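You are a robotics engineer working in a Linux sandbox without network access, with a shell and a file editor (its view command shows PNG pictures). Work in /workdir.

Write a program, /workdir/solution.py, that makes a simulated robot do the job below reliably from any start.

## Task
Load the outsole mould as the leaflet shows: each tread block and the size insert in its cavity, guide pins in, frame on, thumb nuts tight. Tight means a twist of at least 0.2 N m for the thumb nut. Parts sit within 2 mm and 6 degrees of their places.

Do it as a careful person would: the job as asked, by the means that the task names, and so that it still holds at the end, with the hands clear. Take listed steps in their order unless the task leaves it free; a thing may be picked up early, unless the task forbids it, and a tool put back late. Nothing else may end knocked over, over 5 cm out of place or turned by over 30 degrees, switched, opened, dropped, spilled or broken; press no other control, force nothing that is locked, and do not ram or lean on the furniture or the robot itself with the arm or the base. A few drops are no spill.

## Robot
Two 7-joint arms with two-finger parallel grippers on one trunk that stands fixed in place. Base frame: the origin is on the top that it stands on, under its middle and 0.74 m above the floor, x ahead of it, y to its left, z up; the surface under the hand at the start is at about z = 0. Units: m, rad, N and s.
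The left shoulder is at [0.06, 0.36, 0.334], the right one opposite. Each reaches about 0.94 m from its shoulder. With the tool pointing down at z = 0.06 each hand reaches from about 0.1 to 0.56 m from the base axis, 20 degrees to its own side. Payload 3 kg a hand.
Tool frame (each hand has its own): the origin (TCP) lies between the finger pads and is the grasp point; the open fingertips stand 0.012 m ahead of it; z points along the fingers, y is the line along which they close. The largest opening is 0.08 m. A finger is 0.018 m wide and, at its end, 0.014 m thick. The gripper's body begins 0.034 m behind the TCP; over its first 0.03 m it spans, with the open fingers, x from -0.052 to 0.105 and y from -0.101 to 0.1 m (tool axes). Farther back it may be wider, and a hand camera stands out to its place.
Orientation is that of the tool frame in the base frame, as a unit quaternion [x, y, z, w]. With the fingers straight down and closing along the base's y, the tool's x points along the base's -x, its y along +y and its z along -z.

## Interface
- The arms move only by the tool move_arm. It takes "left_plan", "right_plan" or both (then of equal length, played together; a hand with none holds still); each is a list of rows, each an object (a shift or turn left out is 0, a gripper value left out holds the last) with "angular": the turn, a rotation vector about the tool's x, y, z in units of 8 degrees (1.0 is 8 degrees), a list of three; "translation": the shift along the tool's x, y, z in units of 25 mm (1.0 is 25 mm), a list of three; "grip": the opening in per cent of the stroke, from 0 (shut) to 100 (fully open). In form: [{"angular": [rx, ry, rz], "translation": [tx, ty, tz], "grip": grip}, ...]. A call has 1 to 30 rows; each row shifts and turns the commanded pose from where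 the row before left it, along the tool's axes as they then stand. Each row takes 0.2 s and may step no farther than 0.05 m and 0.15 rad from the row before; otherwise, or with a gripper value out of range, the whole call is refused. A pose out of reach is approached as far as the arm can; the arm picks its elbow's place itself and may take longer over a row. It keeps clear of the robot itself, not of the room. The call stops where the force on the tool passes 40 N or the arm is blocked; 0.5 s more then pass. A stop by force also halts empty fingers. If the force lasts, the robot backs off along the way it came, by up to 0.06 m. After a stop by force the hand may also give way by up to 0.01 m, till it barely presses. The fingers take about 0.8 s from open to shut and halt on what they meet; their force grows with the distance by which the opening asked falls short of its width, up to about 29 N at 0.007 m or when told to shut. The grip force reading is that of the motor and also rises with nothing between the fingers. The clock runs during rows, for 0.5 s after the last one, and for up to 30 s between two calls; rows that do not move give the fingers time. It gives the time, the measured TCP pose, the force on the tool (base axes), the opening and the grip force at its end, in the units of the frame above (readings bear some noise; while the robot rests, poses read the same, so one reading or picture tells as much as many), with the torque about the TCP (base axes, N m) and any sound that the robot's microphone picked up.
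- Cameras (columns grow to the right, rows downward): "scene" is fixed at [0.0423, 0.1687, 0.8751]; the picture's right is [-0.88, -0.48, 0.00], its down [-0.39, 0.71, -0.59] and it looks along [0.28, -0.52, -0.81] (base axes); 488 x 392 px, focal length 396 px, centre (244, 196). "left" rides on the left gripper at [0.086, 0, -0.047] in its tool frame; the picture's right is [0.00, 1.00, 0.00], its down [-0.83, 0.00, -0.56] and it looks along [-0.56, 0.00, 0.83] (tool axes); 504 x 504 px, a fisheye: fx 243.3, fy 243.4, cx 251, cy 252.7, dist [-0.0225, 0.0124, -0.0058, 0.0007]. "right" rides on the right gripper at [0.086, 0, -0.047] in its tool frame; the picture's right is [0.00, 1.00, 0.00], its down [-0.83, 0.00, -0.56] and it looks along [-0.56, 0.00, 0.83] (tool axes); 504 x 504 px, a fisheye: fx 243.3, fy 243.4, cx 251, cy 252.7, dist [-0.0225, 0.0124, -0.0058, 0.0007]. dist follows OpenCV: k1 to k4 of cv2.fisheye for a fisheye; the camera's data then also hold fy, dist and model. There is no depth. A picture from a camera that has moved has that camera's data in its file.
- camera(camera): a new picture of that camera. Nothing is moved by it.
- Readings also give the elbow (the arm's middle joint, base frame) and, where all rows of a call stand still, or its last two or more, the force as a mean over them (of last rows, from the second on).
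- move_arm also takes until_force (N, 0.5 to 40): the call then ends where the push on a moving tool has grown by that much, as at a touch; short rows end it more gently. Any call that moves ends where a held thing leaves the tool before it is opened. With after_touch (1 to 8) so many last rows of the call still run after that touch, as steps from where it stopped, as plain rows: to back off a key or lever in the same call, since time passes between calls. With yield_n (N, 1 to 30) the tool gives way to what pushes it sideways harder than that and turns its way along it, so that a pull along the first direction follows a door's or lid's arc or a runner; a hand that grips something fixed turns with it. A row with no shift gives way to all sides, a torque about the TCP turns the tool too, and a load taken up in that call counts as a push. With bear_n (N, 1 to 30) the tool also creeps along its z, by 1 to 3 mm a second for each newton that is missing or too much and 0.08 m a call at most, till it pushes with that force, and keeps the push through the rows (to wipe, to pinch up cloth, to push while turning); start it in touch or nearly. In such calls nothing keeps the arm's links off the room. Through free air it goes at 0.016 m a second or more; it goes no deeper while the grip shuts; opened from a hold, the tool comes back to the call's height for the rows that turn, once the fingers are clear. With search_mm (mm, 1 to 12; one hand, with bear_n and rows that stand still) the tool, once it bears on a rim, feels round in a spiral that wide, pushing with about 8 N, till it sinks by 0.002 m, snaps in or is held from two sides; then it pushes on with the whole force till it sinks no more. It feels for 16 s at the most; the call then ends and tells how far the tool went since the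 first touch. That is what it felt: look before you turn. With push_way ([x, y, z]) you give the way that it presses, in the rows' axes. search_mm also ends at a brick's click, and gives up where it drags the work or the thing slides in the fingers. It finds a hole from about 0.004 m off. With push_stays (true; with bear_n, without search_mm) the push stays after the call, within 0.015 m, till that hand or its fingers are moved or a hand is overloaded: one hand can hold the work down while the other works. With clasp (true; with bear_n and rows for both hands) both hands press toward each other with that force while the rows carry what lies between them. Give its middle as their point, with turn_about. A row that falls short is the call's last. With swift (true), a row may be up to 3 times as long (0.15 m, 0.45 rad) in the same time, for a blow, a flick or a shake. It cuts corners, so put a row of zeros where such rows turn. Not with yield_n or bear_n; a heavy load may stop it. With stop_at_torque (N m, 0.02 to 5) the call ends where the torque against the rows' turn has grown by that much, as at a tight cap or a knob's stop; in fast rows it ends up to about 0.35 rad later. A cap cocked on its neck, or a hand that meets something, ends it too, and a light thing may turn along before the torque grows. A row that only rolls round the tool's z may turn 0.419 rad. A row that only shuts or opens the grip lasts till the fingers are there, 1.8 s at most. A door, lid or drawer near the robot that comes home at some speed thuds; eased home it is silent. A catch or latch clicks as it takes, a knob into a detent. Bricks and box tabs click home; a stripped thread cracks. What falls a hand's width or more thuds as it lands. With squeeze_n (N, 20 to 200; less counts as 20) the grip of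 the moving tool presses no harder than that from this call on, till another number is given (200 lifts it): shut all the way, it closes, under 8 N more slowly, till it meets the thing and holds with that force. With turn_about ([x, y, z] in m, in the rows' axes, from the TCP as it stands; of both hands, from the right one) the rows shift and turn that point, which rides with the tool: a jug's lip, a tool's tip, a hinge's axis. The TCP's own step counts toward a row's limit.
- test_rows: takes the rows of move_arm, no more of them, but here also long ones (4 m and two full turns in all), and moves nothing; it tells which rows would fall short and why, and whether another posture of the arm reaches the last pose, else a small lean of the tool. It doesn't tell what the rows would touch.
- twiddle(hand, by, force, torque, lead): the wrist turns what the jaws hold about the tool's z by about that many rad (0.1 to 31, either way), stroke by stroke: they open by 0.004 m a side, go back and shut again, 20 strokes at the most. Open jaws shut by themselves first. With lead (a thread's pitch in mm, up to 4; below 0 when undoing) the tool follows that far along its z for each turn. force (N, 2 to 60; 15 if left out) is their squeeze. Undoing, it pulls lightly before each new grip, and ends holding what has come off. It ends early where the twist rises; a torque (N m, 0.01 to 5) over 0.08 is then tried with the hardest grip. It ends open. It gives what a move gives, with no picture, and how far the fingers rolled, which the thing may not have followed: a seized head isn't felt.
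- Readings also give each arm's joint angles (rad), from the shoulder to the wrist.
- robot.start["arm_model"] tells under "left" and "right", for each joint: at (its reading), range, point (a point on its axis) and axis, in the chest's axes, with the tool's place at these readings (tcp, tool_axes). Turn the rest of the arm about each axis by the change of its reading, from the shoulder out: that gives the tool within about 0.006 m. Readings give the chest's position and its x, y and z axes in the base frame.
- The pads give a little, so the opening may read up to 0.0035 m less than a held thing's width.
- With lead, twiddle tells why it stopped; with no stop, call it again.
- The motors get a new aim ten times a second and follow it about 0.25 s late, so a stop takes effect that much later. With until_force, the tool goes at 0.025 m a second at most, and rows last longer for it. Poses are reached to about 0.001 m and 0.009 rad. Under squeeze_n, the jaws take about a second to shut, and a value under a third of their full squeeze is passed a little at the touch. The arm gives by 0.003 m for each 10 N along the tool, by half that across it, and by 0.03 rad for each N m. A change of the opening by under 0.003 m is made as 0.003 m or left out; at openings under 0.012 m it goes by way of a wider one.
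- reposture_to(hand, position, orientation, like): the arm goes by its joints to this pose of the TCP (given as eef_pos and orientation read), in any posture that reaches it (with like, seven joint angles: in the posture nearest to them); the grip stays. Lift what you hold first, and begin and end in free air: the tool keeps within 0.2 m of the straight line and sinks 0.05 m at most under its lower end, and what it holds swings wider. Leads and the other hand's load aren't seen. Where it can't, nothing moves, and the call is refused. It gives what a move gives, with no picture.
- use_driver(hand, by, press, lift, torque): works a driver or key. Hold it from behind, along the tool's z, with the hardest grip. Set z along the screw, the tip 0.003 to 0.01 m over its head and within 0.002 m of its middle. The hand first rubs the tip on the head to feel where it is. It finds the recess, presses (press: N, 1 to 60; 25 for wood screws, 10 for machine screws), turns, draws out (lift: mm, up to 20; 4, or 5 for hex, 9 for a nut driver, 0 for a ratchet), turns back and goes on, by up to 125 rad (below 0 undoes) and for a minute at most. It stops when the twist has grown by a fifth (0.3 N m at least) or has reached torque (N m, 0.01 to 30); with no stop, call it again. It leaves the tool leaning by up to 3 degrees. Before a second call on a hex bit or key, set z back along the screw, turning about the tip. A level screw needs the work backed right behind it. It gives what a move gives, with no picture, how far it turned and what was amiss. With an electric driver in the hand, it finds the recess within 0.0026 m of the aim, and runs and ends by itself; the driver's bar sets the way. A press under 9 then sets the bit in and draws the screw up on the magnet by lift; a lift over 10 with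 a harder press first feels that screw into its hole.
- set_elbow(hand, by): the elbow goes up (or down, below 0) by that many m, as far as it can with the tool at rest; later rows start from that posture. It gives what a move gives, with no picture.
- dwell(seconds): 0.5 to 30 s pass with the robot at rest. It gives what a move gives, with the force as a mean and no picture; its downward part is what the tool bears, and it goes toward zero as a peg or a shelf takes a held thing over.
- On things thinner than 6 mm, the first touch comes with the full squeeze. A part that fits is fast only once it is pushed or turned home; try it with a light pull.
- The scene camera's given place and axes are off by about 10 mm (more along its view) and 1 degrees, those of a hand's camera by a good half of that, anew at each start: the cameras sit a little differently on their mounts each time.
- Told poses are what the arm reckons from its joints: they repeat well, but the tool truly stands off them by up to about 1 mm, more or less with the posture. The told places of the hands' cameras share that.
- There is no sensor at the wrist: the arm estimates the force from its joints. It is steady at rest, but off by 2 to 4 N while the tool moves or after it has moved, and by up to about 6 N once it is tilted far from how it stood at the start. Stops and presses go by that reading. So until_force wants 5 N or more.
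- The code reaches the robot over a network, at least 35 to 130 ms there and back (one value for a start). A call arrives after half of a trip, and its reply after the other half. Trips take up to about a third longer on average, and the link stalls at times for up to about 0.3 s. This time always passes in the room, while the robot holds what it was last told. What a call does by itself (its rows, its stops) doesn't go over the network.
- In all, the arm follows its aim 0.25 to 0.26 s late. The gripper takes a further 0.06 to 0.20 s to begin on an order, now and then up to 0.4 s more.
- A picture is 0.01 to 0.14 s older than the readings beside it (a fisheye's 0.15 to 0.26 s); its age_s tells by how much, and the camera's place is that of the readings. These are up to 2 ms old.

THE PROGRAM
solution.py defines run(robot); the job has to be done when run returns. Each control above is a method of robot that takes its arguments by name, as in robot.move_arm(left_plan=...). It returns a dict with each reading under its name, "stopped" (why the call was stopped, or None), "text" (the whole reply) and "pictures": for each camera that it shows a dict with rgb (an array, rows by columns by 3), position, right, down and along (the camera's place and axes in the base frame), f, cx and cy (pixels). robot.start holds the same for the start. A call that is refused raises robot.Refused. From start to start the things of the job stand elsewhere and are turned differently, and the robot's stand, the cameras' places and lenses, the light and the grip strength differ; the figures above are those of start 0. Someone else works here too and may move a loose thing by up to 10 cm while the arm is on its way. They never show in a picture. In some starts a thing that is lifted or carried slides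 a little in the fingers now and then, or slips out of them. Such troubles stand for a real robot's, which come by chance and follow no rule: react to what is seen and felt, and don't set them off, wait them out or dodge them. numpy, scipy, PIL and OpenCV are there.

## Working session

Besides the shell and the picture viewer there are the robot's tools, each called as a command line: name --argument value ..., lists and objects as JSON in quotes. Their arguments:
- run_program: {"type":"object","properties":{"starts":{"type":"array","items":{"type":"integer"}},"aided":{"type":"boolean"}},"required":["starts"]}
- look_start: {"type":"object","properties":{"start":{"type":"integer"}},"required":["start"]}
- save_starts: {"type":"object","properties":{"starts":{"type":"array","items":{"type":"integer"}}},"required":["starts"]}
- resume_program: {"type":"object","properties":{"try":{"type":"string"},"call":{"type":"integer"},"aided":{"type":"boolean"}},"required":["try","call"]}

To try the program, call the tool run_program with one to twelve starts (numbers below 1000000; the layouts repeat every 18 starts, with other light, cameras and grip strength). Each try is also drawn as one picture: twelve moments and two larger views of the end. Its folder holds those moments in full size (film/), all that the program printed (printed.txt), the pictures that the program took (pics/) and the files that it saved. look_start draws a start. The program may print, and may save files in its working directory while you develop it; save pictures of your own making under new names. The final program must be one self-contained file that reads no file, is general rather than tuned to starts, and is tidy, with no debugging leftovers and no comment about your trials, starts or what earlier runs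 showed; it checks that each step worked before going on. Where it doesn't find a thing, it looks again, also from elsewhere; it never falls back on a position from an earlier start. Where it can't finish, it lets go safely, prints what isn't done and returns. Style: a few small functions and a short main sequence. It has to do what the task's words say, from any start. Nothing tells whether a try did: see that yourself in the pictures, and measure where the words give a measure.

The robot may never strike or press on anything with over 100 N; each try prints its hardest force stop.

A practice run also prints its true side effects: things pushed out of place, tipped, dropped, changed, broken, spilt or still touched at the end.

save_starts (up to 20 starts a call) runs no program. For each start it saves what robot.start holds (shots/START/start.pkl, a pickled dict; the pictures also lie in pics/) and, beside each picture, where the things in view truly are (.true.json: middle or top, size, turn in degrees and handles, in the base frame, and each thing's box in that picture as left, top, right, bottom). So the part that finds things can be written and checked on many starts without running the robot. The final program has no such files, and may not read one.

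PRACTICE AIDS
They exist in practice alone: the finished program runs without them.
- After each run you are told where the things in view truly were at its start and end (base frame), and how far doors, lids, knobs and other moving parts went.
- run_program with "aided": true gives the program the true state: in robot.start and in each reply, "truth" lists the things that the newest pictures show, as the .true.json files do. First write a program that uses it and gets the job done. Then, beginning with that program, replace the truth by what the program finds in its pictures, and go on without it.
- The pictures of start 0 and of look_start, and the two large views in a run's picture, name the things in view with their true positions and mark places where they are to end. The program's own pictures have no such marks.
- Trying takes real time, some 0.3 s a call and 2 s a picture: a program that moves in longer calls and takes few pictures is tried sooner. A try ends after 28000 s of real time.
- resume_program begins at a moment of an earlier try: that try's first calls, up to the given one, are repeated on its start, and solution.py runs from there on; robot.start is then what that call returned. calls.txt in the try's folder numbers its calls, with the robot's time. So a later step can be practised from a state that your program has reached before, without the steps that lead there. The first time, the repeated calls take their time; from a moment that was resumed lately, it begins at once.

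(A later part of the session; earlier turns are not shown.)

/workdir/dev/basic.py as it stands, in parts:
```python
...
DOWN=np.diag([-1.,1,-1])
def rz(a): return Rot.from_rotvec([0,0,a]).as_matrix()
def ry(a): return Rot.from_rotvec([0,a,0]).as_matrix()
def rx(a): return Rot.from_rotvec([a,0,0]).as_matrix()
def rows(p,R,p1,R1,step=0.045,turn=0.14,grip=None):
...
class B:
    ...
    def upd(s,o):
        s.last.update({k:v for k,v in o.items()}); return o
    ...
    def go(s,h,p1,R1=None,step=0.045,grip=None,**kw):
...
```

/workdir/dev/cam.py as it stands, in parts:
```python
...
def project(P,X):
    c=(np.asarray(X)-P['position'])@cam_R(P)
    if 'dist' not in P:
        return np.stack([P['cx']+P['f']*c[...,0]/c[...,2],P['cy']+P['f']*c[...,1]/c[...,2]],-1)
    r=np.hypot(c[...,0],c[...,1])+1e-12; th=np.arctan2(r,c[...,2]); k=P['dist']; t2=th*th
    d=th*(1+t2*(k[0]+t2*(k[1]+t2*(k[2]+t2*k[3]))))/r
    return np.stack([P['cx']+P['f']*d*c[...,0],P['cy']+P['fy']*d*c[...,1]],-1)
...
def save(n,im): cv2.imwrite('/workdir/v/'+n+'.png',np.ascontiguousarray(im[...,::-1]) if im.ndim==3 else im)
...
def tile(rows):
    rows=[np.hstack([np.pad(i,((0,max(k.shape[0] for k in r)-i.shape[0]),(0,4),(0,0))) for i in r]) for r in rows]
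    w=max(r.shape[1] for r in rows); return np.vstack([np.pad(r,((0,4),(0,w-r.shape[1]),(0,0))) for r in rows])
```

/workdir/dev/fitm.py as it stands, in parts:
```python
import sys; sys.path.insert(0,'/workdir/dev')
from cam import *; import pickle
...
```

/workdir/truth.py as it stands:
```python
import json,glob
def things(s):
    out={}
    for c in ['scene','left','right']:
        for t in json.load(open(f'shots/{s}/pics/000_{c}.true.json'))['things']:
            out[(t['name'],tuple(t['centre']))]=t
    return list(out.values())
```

View /workdir/v/a.png

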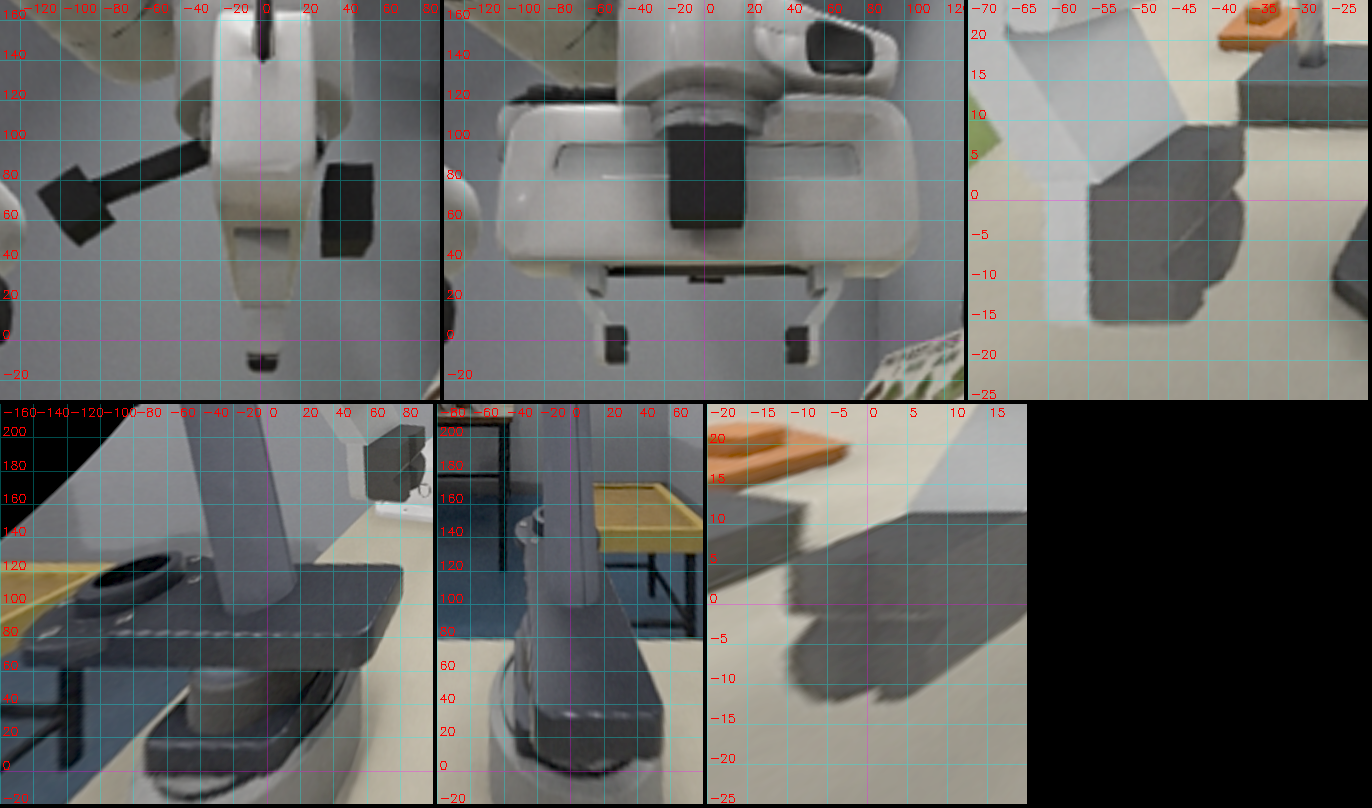

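```bash
cd /workdir
cat > dev/kin.py <<'E'
import numpy as np
from scipy.spatial.transform import Rotation
def spin(axis, angle):
    return Rotation.from_rotvec(np.multiply.outer(angle, axis)).as_matrix()
def pose(R=np.eye(3), p=(0,0,0)):
    T=np.zeros(np.shape(R)[:-2]+(4,4)); T[...,:3,:3]=R; T[...,:3,3]=p; T[...,3,3]=1; return T
def apply(T,X): return X@np.swapaxes(T[...,:3,:3],-1,-2)+T[...,None,:3,3]
def dot(a,b): return (a*b).sum(-1)
def turned(R,v): return (R@v[...,None])[...,0]
def solve_turn(axis,v,a,c,sign):
    along=dot(v,axis)*dot(a,axis); A=dot(a,v)-along; B=dot(a,np.cross(axis,v))
    k=(c-along)/np.hypot(A,B)
    return np.arctan2(B,A)+sign*np.arccos(np.clip(k,-1,1)),abs(k)<=1
def angle_about(axis,v,w): return np.arctan2(dot(axis,np.cross(v,w)),dot(v,w)-dot(v,axis)*dot(w,axis))
def beads(a,b,r,n): return [np.append(p,r) for p in np.linspace(a,b,n)]
class Chain:
    def __init__(s,m,chest):
        s.at=np.array(m['at']); s.lo,s.hi=np.array(m['range']).T
        s.point=np.array(m['point'])+chest; a=np.array(m['axis']); s.axis=a/np.linalg.norm(a,axis=1)[:,None]
        s.tool=pose(Rotation.from_matrix(np.array(m['tool_axes']).T).as_matrix(),np.array(m['tcp'])+chest)
    def joint(s,i,d):
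        R=spin(s.axis[i],d); return pose(R,s.point[i]-R@s.point[i])
    def links(s,q):
        T=[pose(np.tile(np.eye(3),(len(q),1,1)))]
        for i in range(7): T.append(T[-1]@s.joint(i,q[:,i]-s.at[i]))
        return np.stack(T,1)
    def fk(s,q): return s.links(np.atleast_2d(q))[:,7]@s.tool
    def ik(s,T,n=96):
        q7,b6,b2=[g.ravel() for g in np.meshgrid(np.linspace(s.lo[6],s.hi[6],n),[-1,1],[-1,1])]
        a=s.axis; S,E,W=s.point[[1,3,5]]; d=np.zeros((7,len(q7))); d[6]=q7-s.at[6]
        G=T@np.linalg.inv(s.tool)@s.joint(6,-d[6]); R=G[:,:3,:3]
        v=turned(R.transpose(0,2,1),S-R@W-G[:,:3,3])
        d[3],ok4=solve_turn(a[3],W-E,S-E,(dot(S-E,S-E)+dot(W-E,W-E)-dot(v,v))/2,-1)
        w=spin(a[3],-d[3])@(S-E)+E-W
        d[5],ok6=solve_turn(a[5],v,a[4],w@a[4],b6)
        d[4]=angle_about(a[4],turned(spin(a[5],d[5]),v),w)
        R=R@(spin(a[3],d[3])@spin(a[4],d[4])@spin(a[5],d[5])).transpose(0,2,1)
        d[1],_=solve_turn(a[1],a[2],a[0],R@a[2]@a[0],b2)
        d[0]=angle_about(a[0],spin(a[1],d[1])@a[2],R@a[2])
        d[2]=angle_about(a[2],a[1],(spin(a[0],d[0])@spin(a[1],d[1])).transpose(0,2,1)@R@a[1])
        q=s.lo+(d.T+s.at-s.lo)%(2*np.pi)
        return q[ok4&ok6&(q<=s.hi).all(1)]
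E
python3 -c "
import sys; sys.path.insert(0,'dev')
from kin import *; import pickle,time
np.set_printoptions(precision=3,suppress=True,linewidth=200)
st=pickle.load(open('shots/3/start.pkl','rb'))
L=pickle.load(open('runs/004_start3/log.pkl','rb'))
for h in ('right','left'):
  c=Chain(st['arm_model'][h],np.array([0,0,0.334]))
  for l in L[::6]:
    r=l['read']; q=np.array(r[h+'_joint angles']); T=c.fk(q)[0]
    t=time.time(); Q=c.ik(T); t=time.time()-t
    print(h,q,(T[:3,3]-r[h+'_eef_pos'])*1000,len(Q),abs(Q-q).max(1).min().round(3),abs(c.fk(Q)-T).max().round(5),round(t,4))
"
```

```text
right [ 0.075 -0.175  1.047  2.8    0.361  0.456  1.836] [0.169 0.08  0.126] 37 0.001 9e-05 0.0017
right [ 0.25  -0.061  0.782  2.826  0.117  0.363 -2.224] [-0.259 -0.034  0.019] 61 0.156 9e-05 0.0017
right [-1.173 -0.836  2.192  1.972  1.018  1.007  0.435] [ 0.427 -0.604 -0.374] 40 0.034 9e-05 0.0016
right [-1.405 -0.279  2.112  2.421  0.658  0.719  0.883] [ 0.51  -0.115  0.078] 49 0.022 9e-05 0.0012
right [-0.646  1.182  1.866  2.742 -1.011  1.215 -0.915] [0.382 0.264 0.142] 55 0.044 9e-05 0.002
left [-0.035 -0.822 -0.103  2.868 -0.084  1.096 -0.065] [-0.36  -0.363 -0.673] 60 0.039 7e-05 0.002
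left [-0.035 -0.822 -0.103  2.866 -0.084  1.096 -0.065] [ 0.249 -0.228  0.358] 59 0.039 7e-05 0.0018
left [-0.035 -0.82  -0.103  2.866 -0.084  1.096 -0.065] [-0.019 -0.43  -0.225] 60 0.039 7e-05 0.0019
left [-0.035 -0.822 -0.103  2.868 -0.084  1.096 -0.065] [-0.26  -0.163 -0.573] 60 0.039 7e-05 0.0017
left [-0.035 -0.822 -0.103  2.866 -0.084  1.096 -0.065] [ 0.349 -0.128  0.358] 59 0.039 7e-05 0.001
```

```bash
cd /workdir; cat >> dev/kin.py <<'E'
def hand_balls():
    B=[]
    for x in (-0.01,0.01): B+=beads([x,-0.091,-0.045],[x,0.091,-0.045],0.011,13)
    for z in (-0.065,-0.092): B+=beads([0,-0.08,z],[0,0.08,z],0.023,7)
    for y in (-0.009,0.009): B+=beads([-0.041,y,-0.055],[-0.041,y,-0.078],0.013,2)
    B+=[[0.092,0,-0.06,0.024],[0.055,0,-0.085,0.012],[0,0,-0.125,0.045],[0,0,-0.16,0.046]]
    return np.array(B)
def arm_balls(c):
    S,U,E,W=c.point[[1,2,3,5]]; a2,a4,a6=c.axis[[1,3,5]]; Z=np.array([0,0,1.]); foot=S*[1,1,0]
    u=(U-S)/np.linalg.norm(U-S); f=c.axis[4]*np.sign(c.axis[4]@(W-E)); top=apply(c.tool,np.array([[0,0,-0.207]]))[0]
    parts=[[np.append(foot+[0,0,0.03],0.078),np.append(foot+[0,0,0.09],0.066),np.append(foot+[-0.08,0,0.03],0.085)],
      beads(foot+0.15*Z,foot+0.21*Z,0.058,2)+beads(S-0.04*a2-0.06*Z,S-0.072*a2,0.058,2),
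      beads(S+0.072*a2,S+0.04*a2+0.06*u,0.058,2)+beads(S,S+0.19*u,0.058,4),
      beads(S+0.25*u,E+0.055*a4,0.058,2),
      beads(E-0.055*a4,W-0.31*f,0.058,2),
      beads(W-0.26*f,W-0.21*f,0.056,2)+beads(W-0.15*f+0.05*a6,W-0.06*f+0.08*a6,0.04,3)+[np.append(W+0.07*a6,0.055)],
      beads(W,top,0.05,3)+[np.append(top-0.04*c.tool[:3,2],0.045)]]
    H=hand_balls(); parts.append(np.column_stack([apply(c.tool,H[:,:3]),H[:,3]]))
    return np.vstack(parts),np.concatenate([[i]*len(p) for i,p in enumerate(parts)])
def balls(c,q):
    if not hasattr(c,'B'): c.B,c.link=arm_balls(c)
    T=c.links(np.atleast_2d(q))[:,c.link]
    return turned(T[...,:3,:3],c.B[:,:3])+T[...,:3,3]
def selfgap(c,q):
    X=balls(c,q); r=c.B[:,3]; a=c.link<=2; b=c.link>=5
    D=np.linalg.norm(X[:,a,None]-X[:,None,b],axis=-1)-r[a,None]-r[b]
    return D.min((1,2))
E
cat > solution.py <<'E'
import sys,os
sys.path.insert(0,'/workdir/dev')
from basic import *
import kin
def run(robot):
    b=B(robot); h='right'
    np.set_printoptions(precision=2,suppress=True,linewidth=200)
    c=kin.Chain(robot.start['arm_model'][h],np.array([0,0,0.334]))
    b.go('left',[0.35,0.45,0.33],DOWN)
    p0=np.array([0.33,-0.15,0.12])
    def rep(p,R):
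        Q=c.ik(kin.pose(R,p)); q=Q[np.argmin(abs(Q[:,2])+abs(Q[:,4]))]
        return b.upd(robot.reposture_to(hand=h,position=list(p),orientation=Rot.from_matrix(R).as_quat().tolist(),like=q.tolist())),q
    o,q=rep(p0,DOWN); print(q,o[h+'_joint angles'])
    Rc=np.column_stack([[0,1,0],[-0.829,0,-0.559],[-0.559,0,0.829]])
    def err(tag,p,R,pic=True):
        P=robot.camera(camera=h)['pictures'][h]
        Rm=np.column_stack([P['right'],P['down'],P['along']])@Rc.T
        print(tag,(np.array(b.last[h+'_eef_pos'])-p)*1000,Rot.from_matrix(Rm@R.T).as_rotvec()*1000,b.last[h+'_joint angles'])
    err('rep',p0,DOWN)
    b.upd(robot.dwell(seconds=1)); err('dwell',p0,DOWN)
    cur=[p0,DOWN]
    def path(pts,still=2,**kw):
        rr=[]
        for p,R,step in pts: rr+=rows(cur[0],cur[1],p,R,step=step); cur[:]=np.array(p),R
        b.upd(robot.move_arm(right_plan=rr+[{}]*still,**kw))
    rng=np.random.default_rng(0)
    for step in (0.045,0.005):
      for k in range(4):
        d=rng.normal(size=3); d*=0.02/np.linalg.norm(d); path([(p0+d,rz(rng.normal()*0.05)@DOWN,0.045),(p0+d,cur[1],1),(p0,DOWN,step)]); err('from %s %s'%(d*1000,step),p0,DOWN)
    for k in range(6):
        p=p0+[0.0005*k,0,0]
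        path([(p+[0,0,0.01],DOWN,0.045),(p,DOWN,0.045)]); err('up-down %d'%k,p,DOWN)
    for k in range(6):
        p=p0+[0.0005*k,0,0]
        path([(p+[0.004,0.004,0.004],rz(0.03)@rx(0.02)@ry(0.02)@DOWN,0.045),(p,DOWN,0.045)]); err('skew %d'%k,p,DOWN)
    for k in range(8):
        p=p0+[0.0025,0.0003*(k+1),0]
        path([(p,DOWN,0.045)]); err('creep %d'%k,p,DOWN)
    S=[]
    for k in range(260):
        a=rng.uniform(-1.7,1.0); r=rng.uniform(0.12,0.25); p=np.array([0.06+r*np.cos(a),-0.36+r*np.sin(a),rng.choice([0.022,0.04,0.08])])
        R=rz(rng.uniform(-np.pi,np.pi))@ry(rng.choice([0,0,0.3,0.5]))@DOWN
        t=robot.test_rows(right_plan=rows(cur[0],cur[1],p,R,step=9,turn=9))['text']; S.append((p,R,t))
    pickle.dump(S,open('oracle.pkl','wb'))
E
```

```text
(no output)
```

run_program --starts '[3]'

```text
start 3: the program ran to its end; ended at 78 s after 321 calls; force stops 0; side effects: none; picture: runs/006_start3/film.png
truly, at the start (base frame, m): orange tread block middle [0.223, -0.336, 0.01], turned 74.0 degrees; black tread block middle [0.382, -0.385, 0.01], turned -30.0 degrees; grey tread block middle [0.038, -0.126, 0.01], turned 64.0 degrees; grey tread block middle [0.583, -0.388, 0.01], turned -84.0 degrees; black tread block middle [0.129, -0.128, 0.01], turned -106.0 degrees; black tread block middle [0.383, 0.187, 0.01], turned -22.0 degrees; orange tread block middle [0.531, 0.289, 0.01], turned -13.0 degrees; grey tread block middle [0.134, -0.239, 0.01], turned 31.0 degrees; black tread block middle [0.118, 0.063, 0.01], turned -108.0 degrees; black tread block middle [0.294, 0.158, 0.01], turned 159.0 degrees; orange tread block middle [0.622, -0.305, 0.01], turned -176.0 degrees; brass size insert middle [0.211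, 0.184, 0.008], turned 13.0 degrees; blue mould frame middle [0.413, -0.048, 0.016], turned -91.0 degrees; guide pin middle [0.468, 0.242, 0.027], turned 90.0 degrees; guide pin middle [0.468, -0.342, 0.027], turned 90.0 degrees; thumb nut middle [0.157, 0.205, 0.009], turned 169.0 degrees
truly, at the end (base frame, m): orange tread block middle [0.223, -0.336, 0.01], turned 74.0 degrees; black tread block middle [0.382, -0.385, 0.01], turned -30.0 degrees; grey tread block middle [0.038, -0.126, 0.01], turned 64.0 degrees; grey tread block middle [0.583, -0.388, 0.01], turned -84.0 degrees; black tread block middle [0.129, -0.128, 0.01], turned -106.0 degrees; black tread block middle [0.383, 0.187, 0.01], turned -22.0 degrees; orange tread block middle [0.531, 0.289, 0.01], turned -13.0 degrees; grey tread block middle [0.134, -0.239, 0.01], turned 31.0 degrees; black tread block middle [0.118, 0.063, 0.01], turned -108.0 degrees; black tread block middle [0.294, 0.158, 0.01], turned 159.0 degrees; orange tread block middle [0.622, -0.305, 0.01], turned -176.0 degrees; brass size insert middle [0.211, 0.184, 0.008], turned 13.0 degrees; blue mould frame middle [0.413, -0.048, 0.016], turned -91.0 degrees; guide pin middle [0.468, 0.242, 0.027], turned 90.0 degrees; guide pin middle [0.468, -0.342, 0.027], turned 90.0 degrees; thumb nut middle [0.157, 0.205, 0.009], turned 169.0 degrees
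-0.51 -3.27 -2.67] [0.716, -0.127, -0.063, 2.909, -0.024, 0.36, 0.679]
from [-14.47  -8.41  10.95] 0.005 [-0.2 -0.1  0.1] [ 0.36 -4.63 -1.76] [0.712, -0.127, -0.056, 2.911, -0.023, 0.358, 0.679]
from [-1.69 17.92 -8.72] 0.005 [-0.3 -0.1 -0.2] [-1.39 -4.13 -1.95] [0.709, -0.126, -0.051, 2.909, -0.023, 0.358, 0.681]
from [ 15.39   1.6  -12.67] 0.005 [ 0.  -0.1 -0.2] [-2.68 -1.33 -0.7 ] [0.703, -0.124, -0.045, 2.908, -0.019, 0.363, 0.675]
from [ -8.1    3.9  -17.87] 0.005 [-0.1 -0.2 -0.3] [ 3.62 -4.6  -2.38] [0.7, -0.126, -0.042, 2.911, -0.009, 0.353, 0.668]
up-down 0 [-0.4 -0.2 -0.1] [ 3.58 -4.58 -2.08] [0.698, -0.127, -0.04, 2.913, -0.009, 0.353, 0.667]
up-down 1 [-0.2 -0.4 -0.2] [ 3.52 -4.49 -2.2 ] [0.696, -0.126, -0.038, 2.911, -0.009, 0.353, 0.667]
up-down 2 [-0.6 -0.2 -0.1] [ 3.26 -4.35 -2.29] [0.695, -0.126, -0.037, 2.911, -0.007, 0.354, 0.665]
up-down 3 [-0.3 -0.1  0.1] [ 3.65 -4.35 -1.71] [0.691, -0.124, -0.037, 2.908, -0.007, 0.354, 0.663]
up-down 4 [-0.8 -0.1  0. ] [ 3.62 -4.35 -2.  ] [0.689, -0.124, -0.035, 2.908, -0.005, 0.354, 0.663]
up-down 5 [-0.4 -0.6 -0.1] [ 3.43 -4.55 -2.23] [0.686, -0.122, -0.033, 2.906, -0.005, 0.354, 0.66]
skew 0 [-0.2  0.1 -0.5] [ 4.45 -3.63  1.18] [0.689, -0.124, -0.03, 2.911, -0.002, 0.351, 0.66]
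skew 1 [-0.4  0.2 -0.3] [ 4.67 -5.17  2.07] [0.688, -0.126, -0.03, 2.911, -0.003, 0.351, 0.66]
skew 2 [-0.1 -0.1  0.2] [ 6.11 -5.63  2.91] [0.688, -0.124, -0.03, 2.909, -0.002, 0.351, 0.654]
skew 3 [-0.8  0.1 -0.2] [-0.02 -1.53  2.77] [0.686, -0.122, -0.028, 2.906, -0.007, 0.36, 0.661]
skew 4 [-0.6  0.1  0.1] [ 2.23 -2.69  3.53] [0.684, -0.122, -0.028, 2.906, -0.003, 0.358, 0.656]
skew 5 [-0.1 -0.1  0.2] [ 2.61 -2.19  4.57] [0.684, -0.12, -0.03, 2.904, -0.002, 0.358, 0.651]
creep 0 [-0.1 -0.3  0.2] [ 2.7  -2.25  4.6 ] [0.684, -0.12, -0.03, 2.904, -0.002, 0.358, 0.651]
creep 1 [-0.1 -0.6  0.2] [ 2.68 -2.22  4.48] [0.684, -0.12, -0.03, 2.904, -0.002, 0.358, 0.651]
creep 2 [-0.1 -0.9  0.2] [ 2.7  -2.19  4.55] [0.684, -0.12, -0.03, 2.904, -0.002, 0.358, 0.651]
creep 3 [-0.3  0.2 -0.3] [ 2.97 -2.19  4.35] [0.686, -0.119, -0.028, 2.902, 0.0, 0.358, 0.654]
creep 4 [-0.3 -0.1 -0.3] [ 2.97 -2.25  4.35] [0.686, -0.119, -0.028, 2.902, -0.002, 0.358, 0.654]
creep 5 [-0.3 -0.4 -0.3] [ 2.97 -2.29  4.35] [0.686, -0.119, -0.028, 2.902, -0.002, 0.358, 0.654]
creep 6 [0.3 0.1 0. ] [ 2.7  -2.29  4.27] [0.686, -0.117, -0.028, 2.899, 0.0, 0.358, 0.654]
creep 7 [ 0.3 -0.2  0. ] [ 2.7  -2.33  4.26] [0.686, -0.117, -0.028, 2.899, 0.0, 0.358, 0.654]
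```

```bash
cd /workdir; cat runs/006*/printed.txt | cut -c1-150; python3 -c "
import sys; sys.path.insert(0,'dev')
from kin import *; from cam import *; import pickle,re,collections
np.set_printoptions(precision=3,suppress=True,linewidth=200)
ims=[]
for s in (1,4,9):
  st=pickle.load(open(f'shots/{s}/start.pkl','rb')); P=st['pictures']['scene']; im=P['rgb'].copy()
  for h in ('right','left'):
    c=Chain(st['arm_model'][h],np.array([0,0,0.334])); X=balls(c,c.at)[0]
    for x,r in zip(X,c.B[:,3]):
        z=(x-P['position'])@P['along']
        if z>0.1: cv2.circle(im,tuple(project(P,x).round().astype(int).tolist()),int(P['f']*r/z),(255,0,0),1)
  ims.append(im)
save('a',np.hstack(ims))
st=pickle.load(open('shots/3/start.pkl','rb')); c=Chain(st['arm_model']['right'],np.array([0,0,0.334]))
S=pickle.load(open('runs/006_start3/oracle.pkl','rb')); out=collections.defaultdict(list)
for p,R,t in S:
    Q=c.ik(pose(R,p),200); Q=Q[((Q-c.lo>0.01)&(c.hi-Q>0.01)).all(1)]; g=selfgap(c,Q).max() if len(Q) else -0.2
    k=re.sub(r'[-0-9.]+','#',t.split(';')[-1])[:70]; out[k].append(g)
for k,v in out.items(): print(k,len(v),np.percentile(v,[0,5,25,50,75,90,95,100])*1000)
"
```

```text
left go [0.35 0.45 0.33] err [0.7 0.5 0.9] [-2.  2.  2.] F [1.9, -0.5, 1.7] None t 3.1 real 2.1 []
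[ 0.77 -0.13 -0.12  2.91 -0.04  0.36  0.69] [0.735, -0.126, -0.08, 2.909, -0.035, 0.358, 0.686]
rep [-0.1 -0.3 -0.2] [-0.2  -4.13 -0.33] [0.735, -0.126, -0.08, 2.909, -0.035, 0.358, 0.686]
dwell [-0.1 -0.2 -0.2] [ 0.09 -3.27 -0.68] [0.735, -0.126, -0.082, 2.909, -0.03, 0.358, 0.682]
from [ 3.78 -3.97 19.24] 0.045 [ 0.  -0.7  0. ] [ 0.   -3.19 -0.76] [0.73, -0.127, -0.077, 2.909, -0.028, 0.358, 0.679]
from [-7.36  4.97 17.92] 0.045 [ 0.3 -0.6 -0.5] [-0.28 -3.77 -2.48] [0.724, -0.124, -0.072, 2.909, -0.026, 0.356, 0.681]
from [ -8.93 -16.05  -7.91] 0.045 [ 0.  -0.7 -0.2] [-0.19 -3.81 -2.84] [0.721, -0.126, -0.066, 2.911, -0.026, 0.358, 0.681]
from [-17.57  -1.65  -9.41] 0.045 [-0.1 -0.5  0. ] [-0.51 -3.27 -2.67] [0.716, -0.127, -0.063, 2.909, -0.024, 0.36, 0.679]
from [-14.47  -8.41  10.95] 0.005 [-0.2 -0.1  0.1] [ 0.36 -4.63 -1.76] [0.712, -0.127, -0.056, 2.911, -0.023, 0.358, 0.679]
from [-1.69 17.92 -8.72] 0.005 [-0.3 -0.1 -0.2] [-1.39 -4.13 -1.95] [0.709, -0.126, -0.051, 2.909, -0.023, 0.358, 0.681]
from [ 15.39   1.6  -12.67] 0.005 [ 0.  -0.1 -0.2] [-2.68 -1.33 -0.7 ] [0.703, -0.124, -0.045, 2.908, -0.019, 0.363, 0.675]
from [ -8.1    3.9  -17.87] 0.005 [-0.1 -0.2 -0.3] [ 3.62 -4.6  -2.38] [0.7, -0.126, -0.042, 2.911, -0.009, 0.353, 0.668]
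up-down 0 [-0.4 -0.2 -0.1] [ 3.58 -4.58 -2.08] [0.698, -0.127, -0.04, 2.913, -0.009, 0.353, 0.667]
up-down 1 [-0.2 -0.4 -0.2] [ 3.52 -4.49 -2.2 ] [0.696, -0.126, -0.038, 2.911, -0.009, 0.353, 0.667]
up-down 2 [-0.6 -0.2 -0.1] [ 3.26 -4.35 -2.29] [0.695, -0.126, -0.037, 2.911, -0.007, 0.354, 0.665]
up-down 3 [-0.3 -0.1  0.1] [ 3.65 -4.35 -1.71] [0.691, -0.124, -0.037, 2.908, -0.007, 0.354, 0.663]
up-down 4 [-0.8 -0.1  0. ] [ 3.62 -4.35 -2.  ] [0.689, -0.124, -0.035, 2.908, -0.005, 0.354, 0.663]
up-down 5 [-0.4 -0.6 -0.1] [ 3.43 -4.55 -2.23] [0.686, -0.122, -0.033, 2.906, -0.005, 0.354, 0.66]
skew 0 [-0.2  0.1 -0.5] [ 4.45 -3.63  1.18] [0.689, -0.124, -0.03, 2.911, -0.002, 0.351, 0.66]
skew 1 [-0.4  0.2 -0.3] [ 4.67 -5.17  2.07] [0.688, -0.126, -0.03, 2.911, -0.003, 0.351, 0.66]
skew 2 [-0.1 -0.1  0.2] [ 6.11 -5.63  2.91] [0.688, -0.124, -0.03, 2.909, -0.002, 0.351, 0.654]
skew 3 [-0.8  0.1 -0.2] [-0.02 -1.53  2.77] [0.686, -0.122, -0.028, 2.906, -0.007, 0.36, 0.661]
skew 4 [-0.6  0.1  0.1] [ 2.23 -2.69  3.53] [0.684, -0.122, -0.028, 2.906, -0.003, 0.358, 0.656]
skew 5 [-0.1 -0.1  0.2] [ 2.61 -2.19  4.57] [0.684, -0.12, -0.03, 2.904, -0.002, 0.358, 0.651]
creep 0 [-0.1 -0.3  0.2] [ 2.7  -2.25  4.6 ] [0.684, -0.12, -0.03, 2.904, -0.002, 0.358, 0.651]
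creep 1 [-0.1 -0.6  0.2] [ 2.68 -2.22  4.48] [0.684, -0.12, -0.03, 2.904, -0.002, 0.358, 0.651]
creep 2 [-0.1 -0.9  0.2] [ 2.7  -2.19  4.55] [0.684, -0.12, -0.03, 2.904, -0.002, 0.358, 0.651]
creep 3 [-0.3  0.2 -0.3] [ 2.97 -2.19  4.35] [0.686, -0.119, -0.028, 2.902, 0.0, 0.358, 0.654]
creep 4 [-0.3 -0.1 -0.3] [ 2.97 -2.25  4.35] [0.686, -0.119, -0.028, 2.902, -0.002, 0.358, 0.654]
creep 5 [-0.3 -0.4 -0.3] [ 2.97 -2.29  4.35] [0.686, -0.119, -0.028, 2.902, -0.002, 0.358, 0.654]
creep 6 [0.3 0.1 0. ] [ 2.7  -2.29  4.27] [0.686, -0.117, -0.028, 2.899, 0.0, 0.358, 0.654]
creep 7 [ 0.3 -0.2  0. ] [ 2.7  -2.33  4.26] [0.686, -0.117, -0.028, 2.899, 0.0, 0.358, 0.654]
 another posture of the arm reaches the last pose) 84 [  5.02   30.569  44.739  59.674  77.006  95.612  99.473 107.089]
every row is in reach 40 [ 33.135  40.068  52.294  65.459  75.766  97.12   98.521 103.345]
 no clear posture reaches the last pose from here) 51 [-200.    -200.     -43.206  -21.809   -9.817    2.7     10.107   15.158]
 it does with the tool turned by [#, #, #] rad about the base axes) 85 [-200.    -200.     -15.398    8.964   19.084   27.771   30.892   43.808]
```

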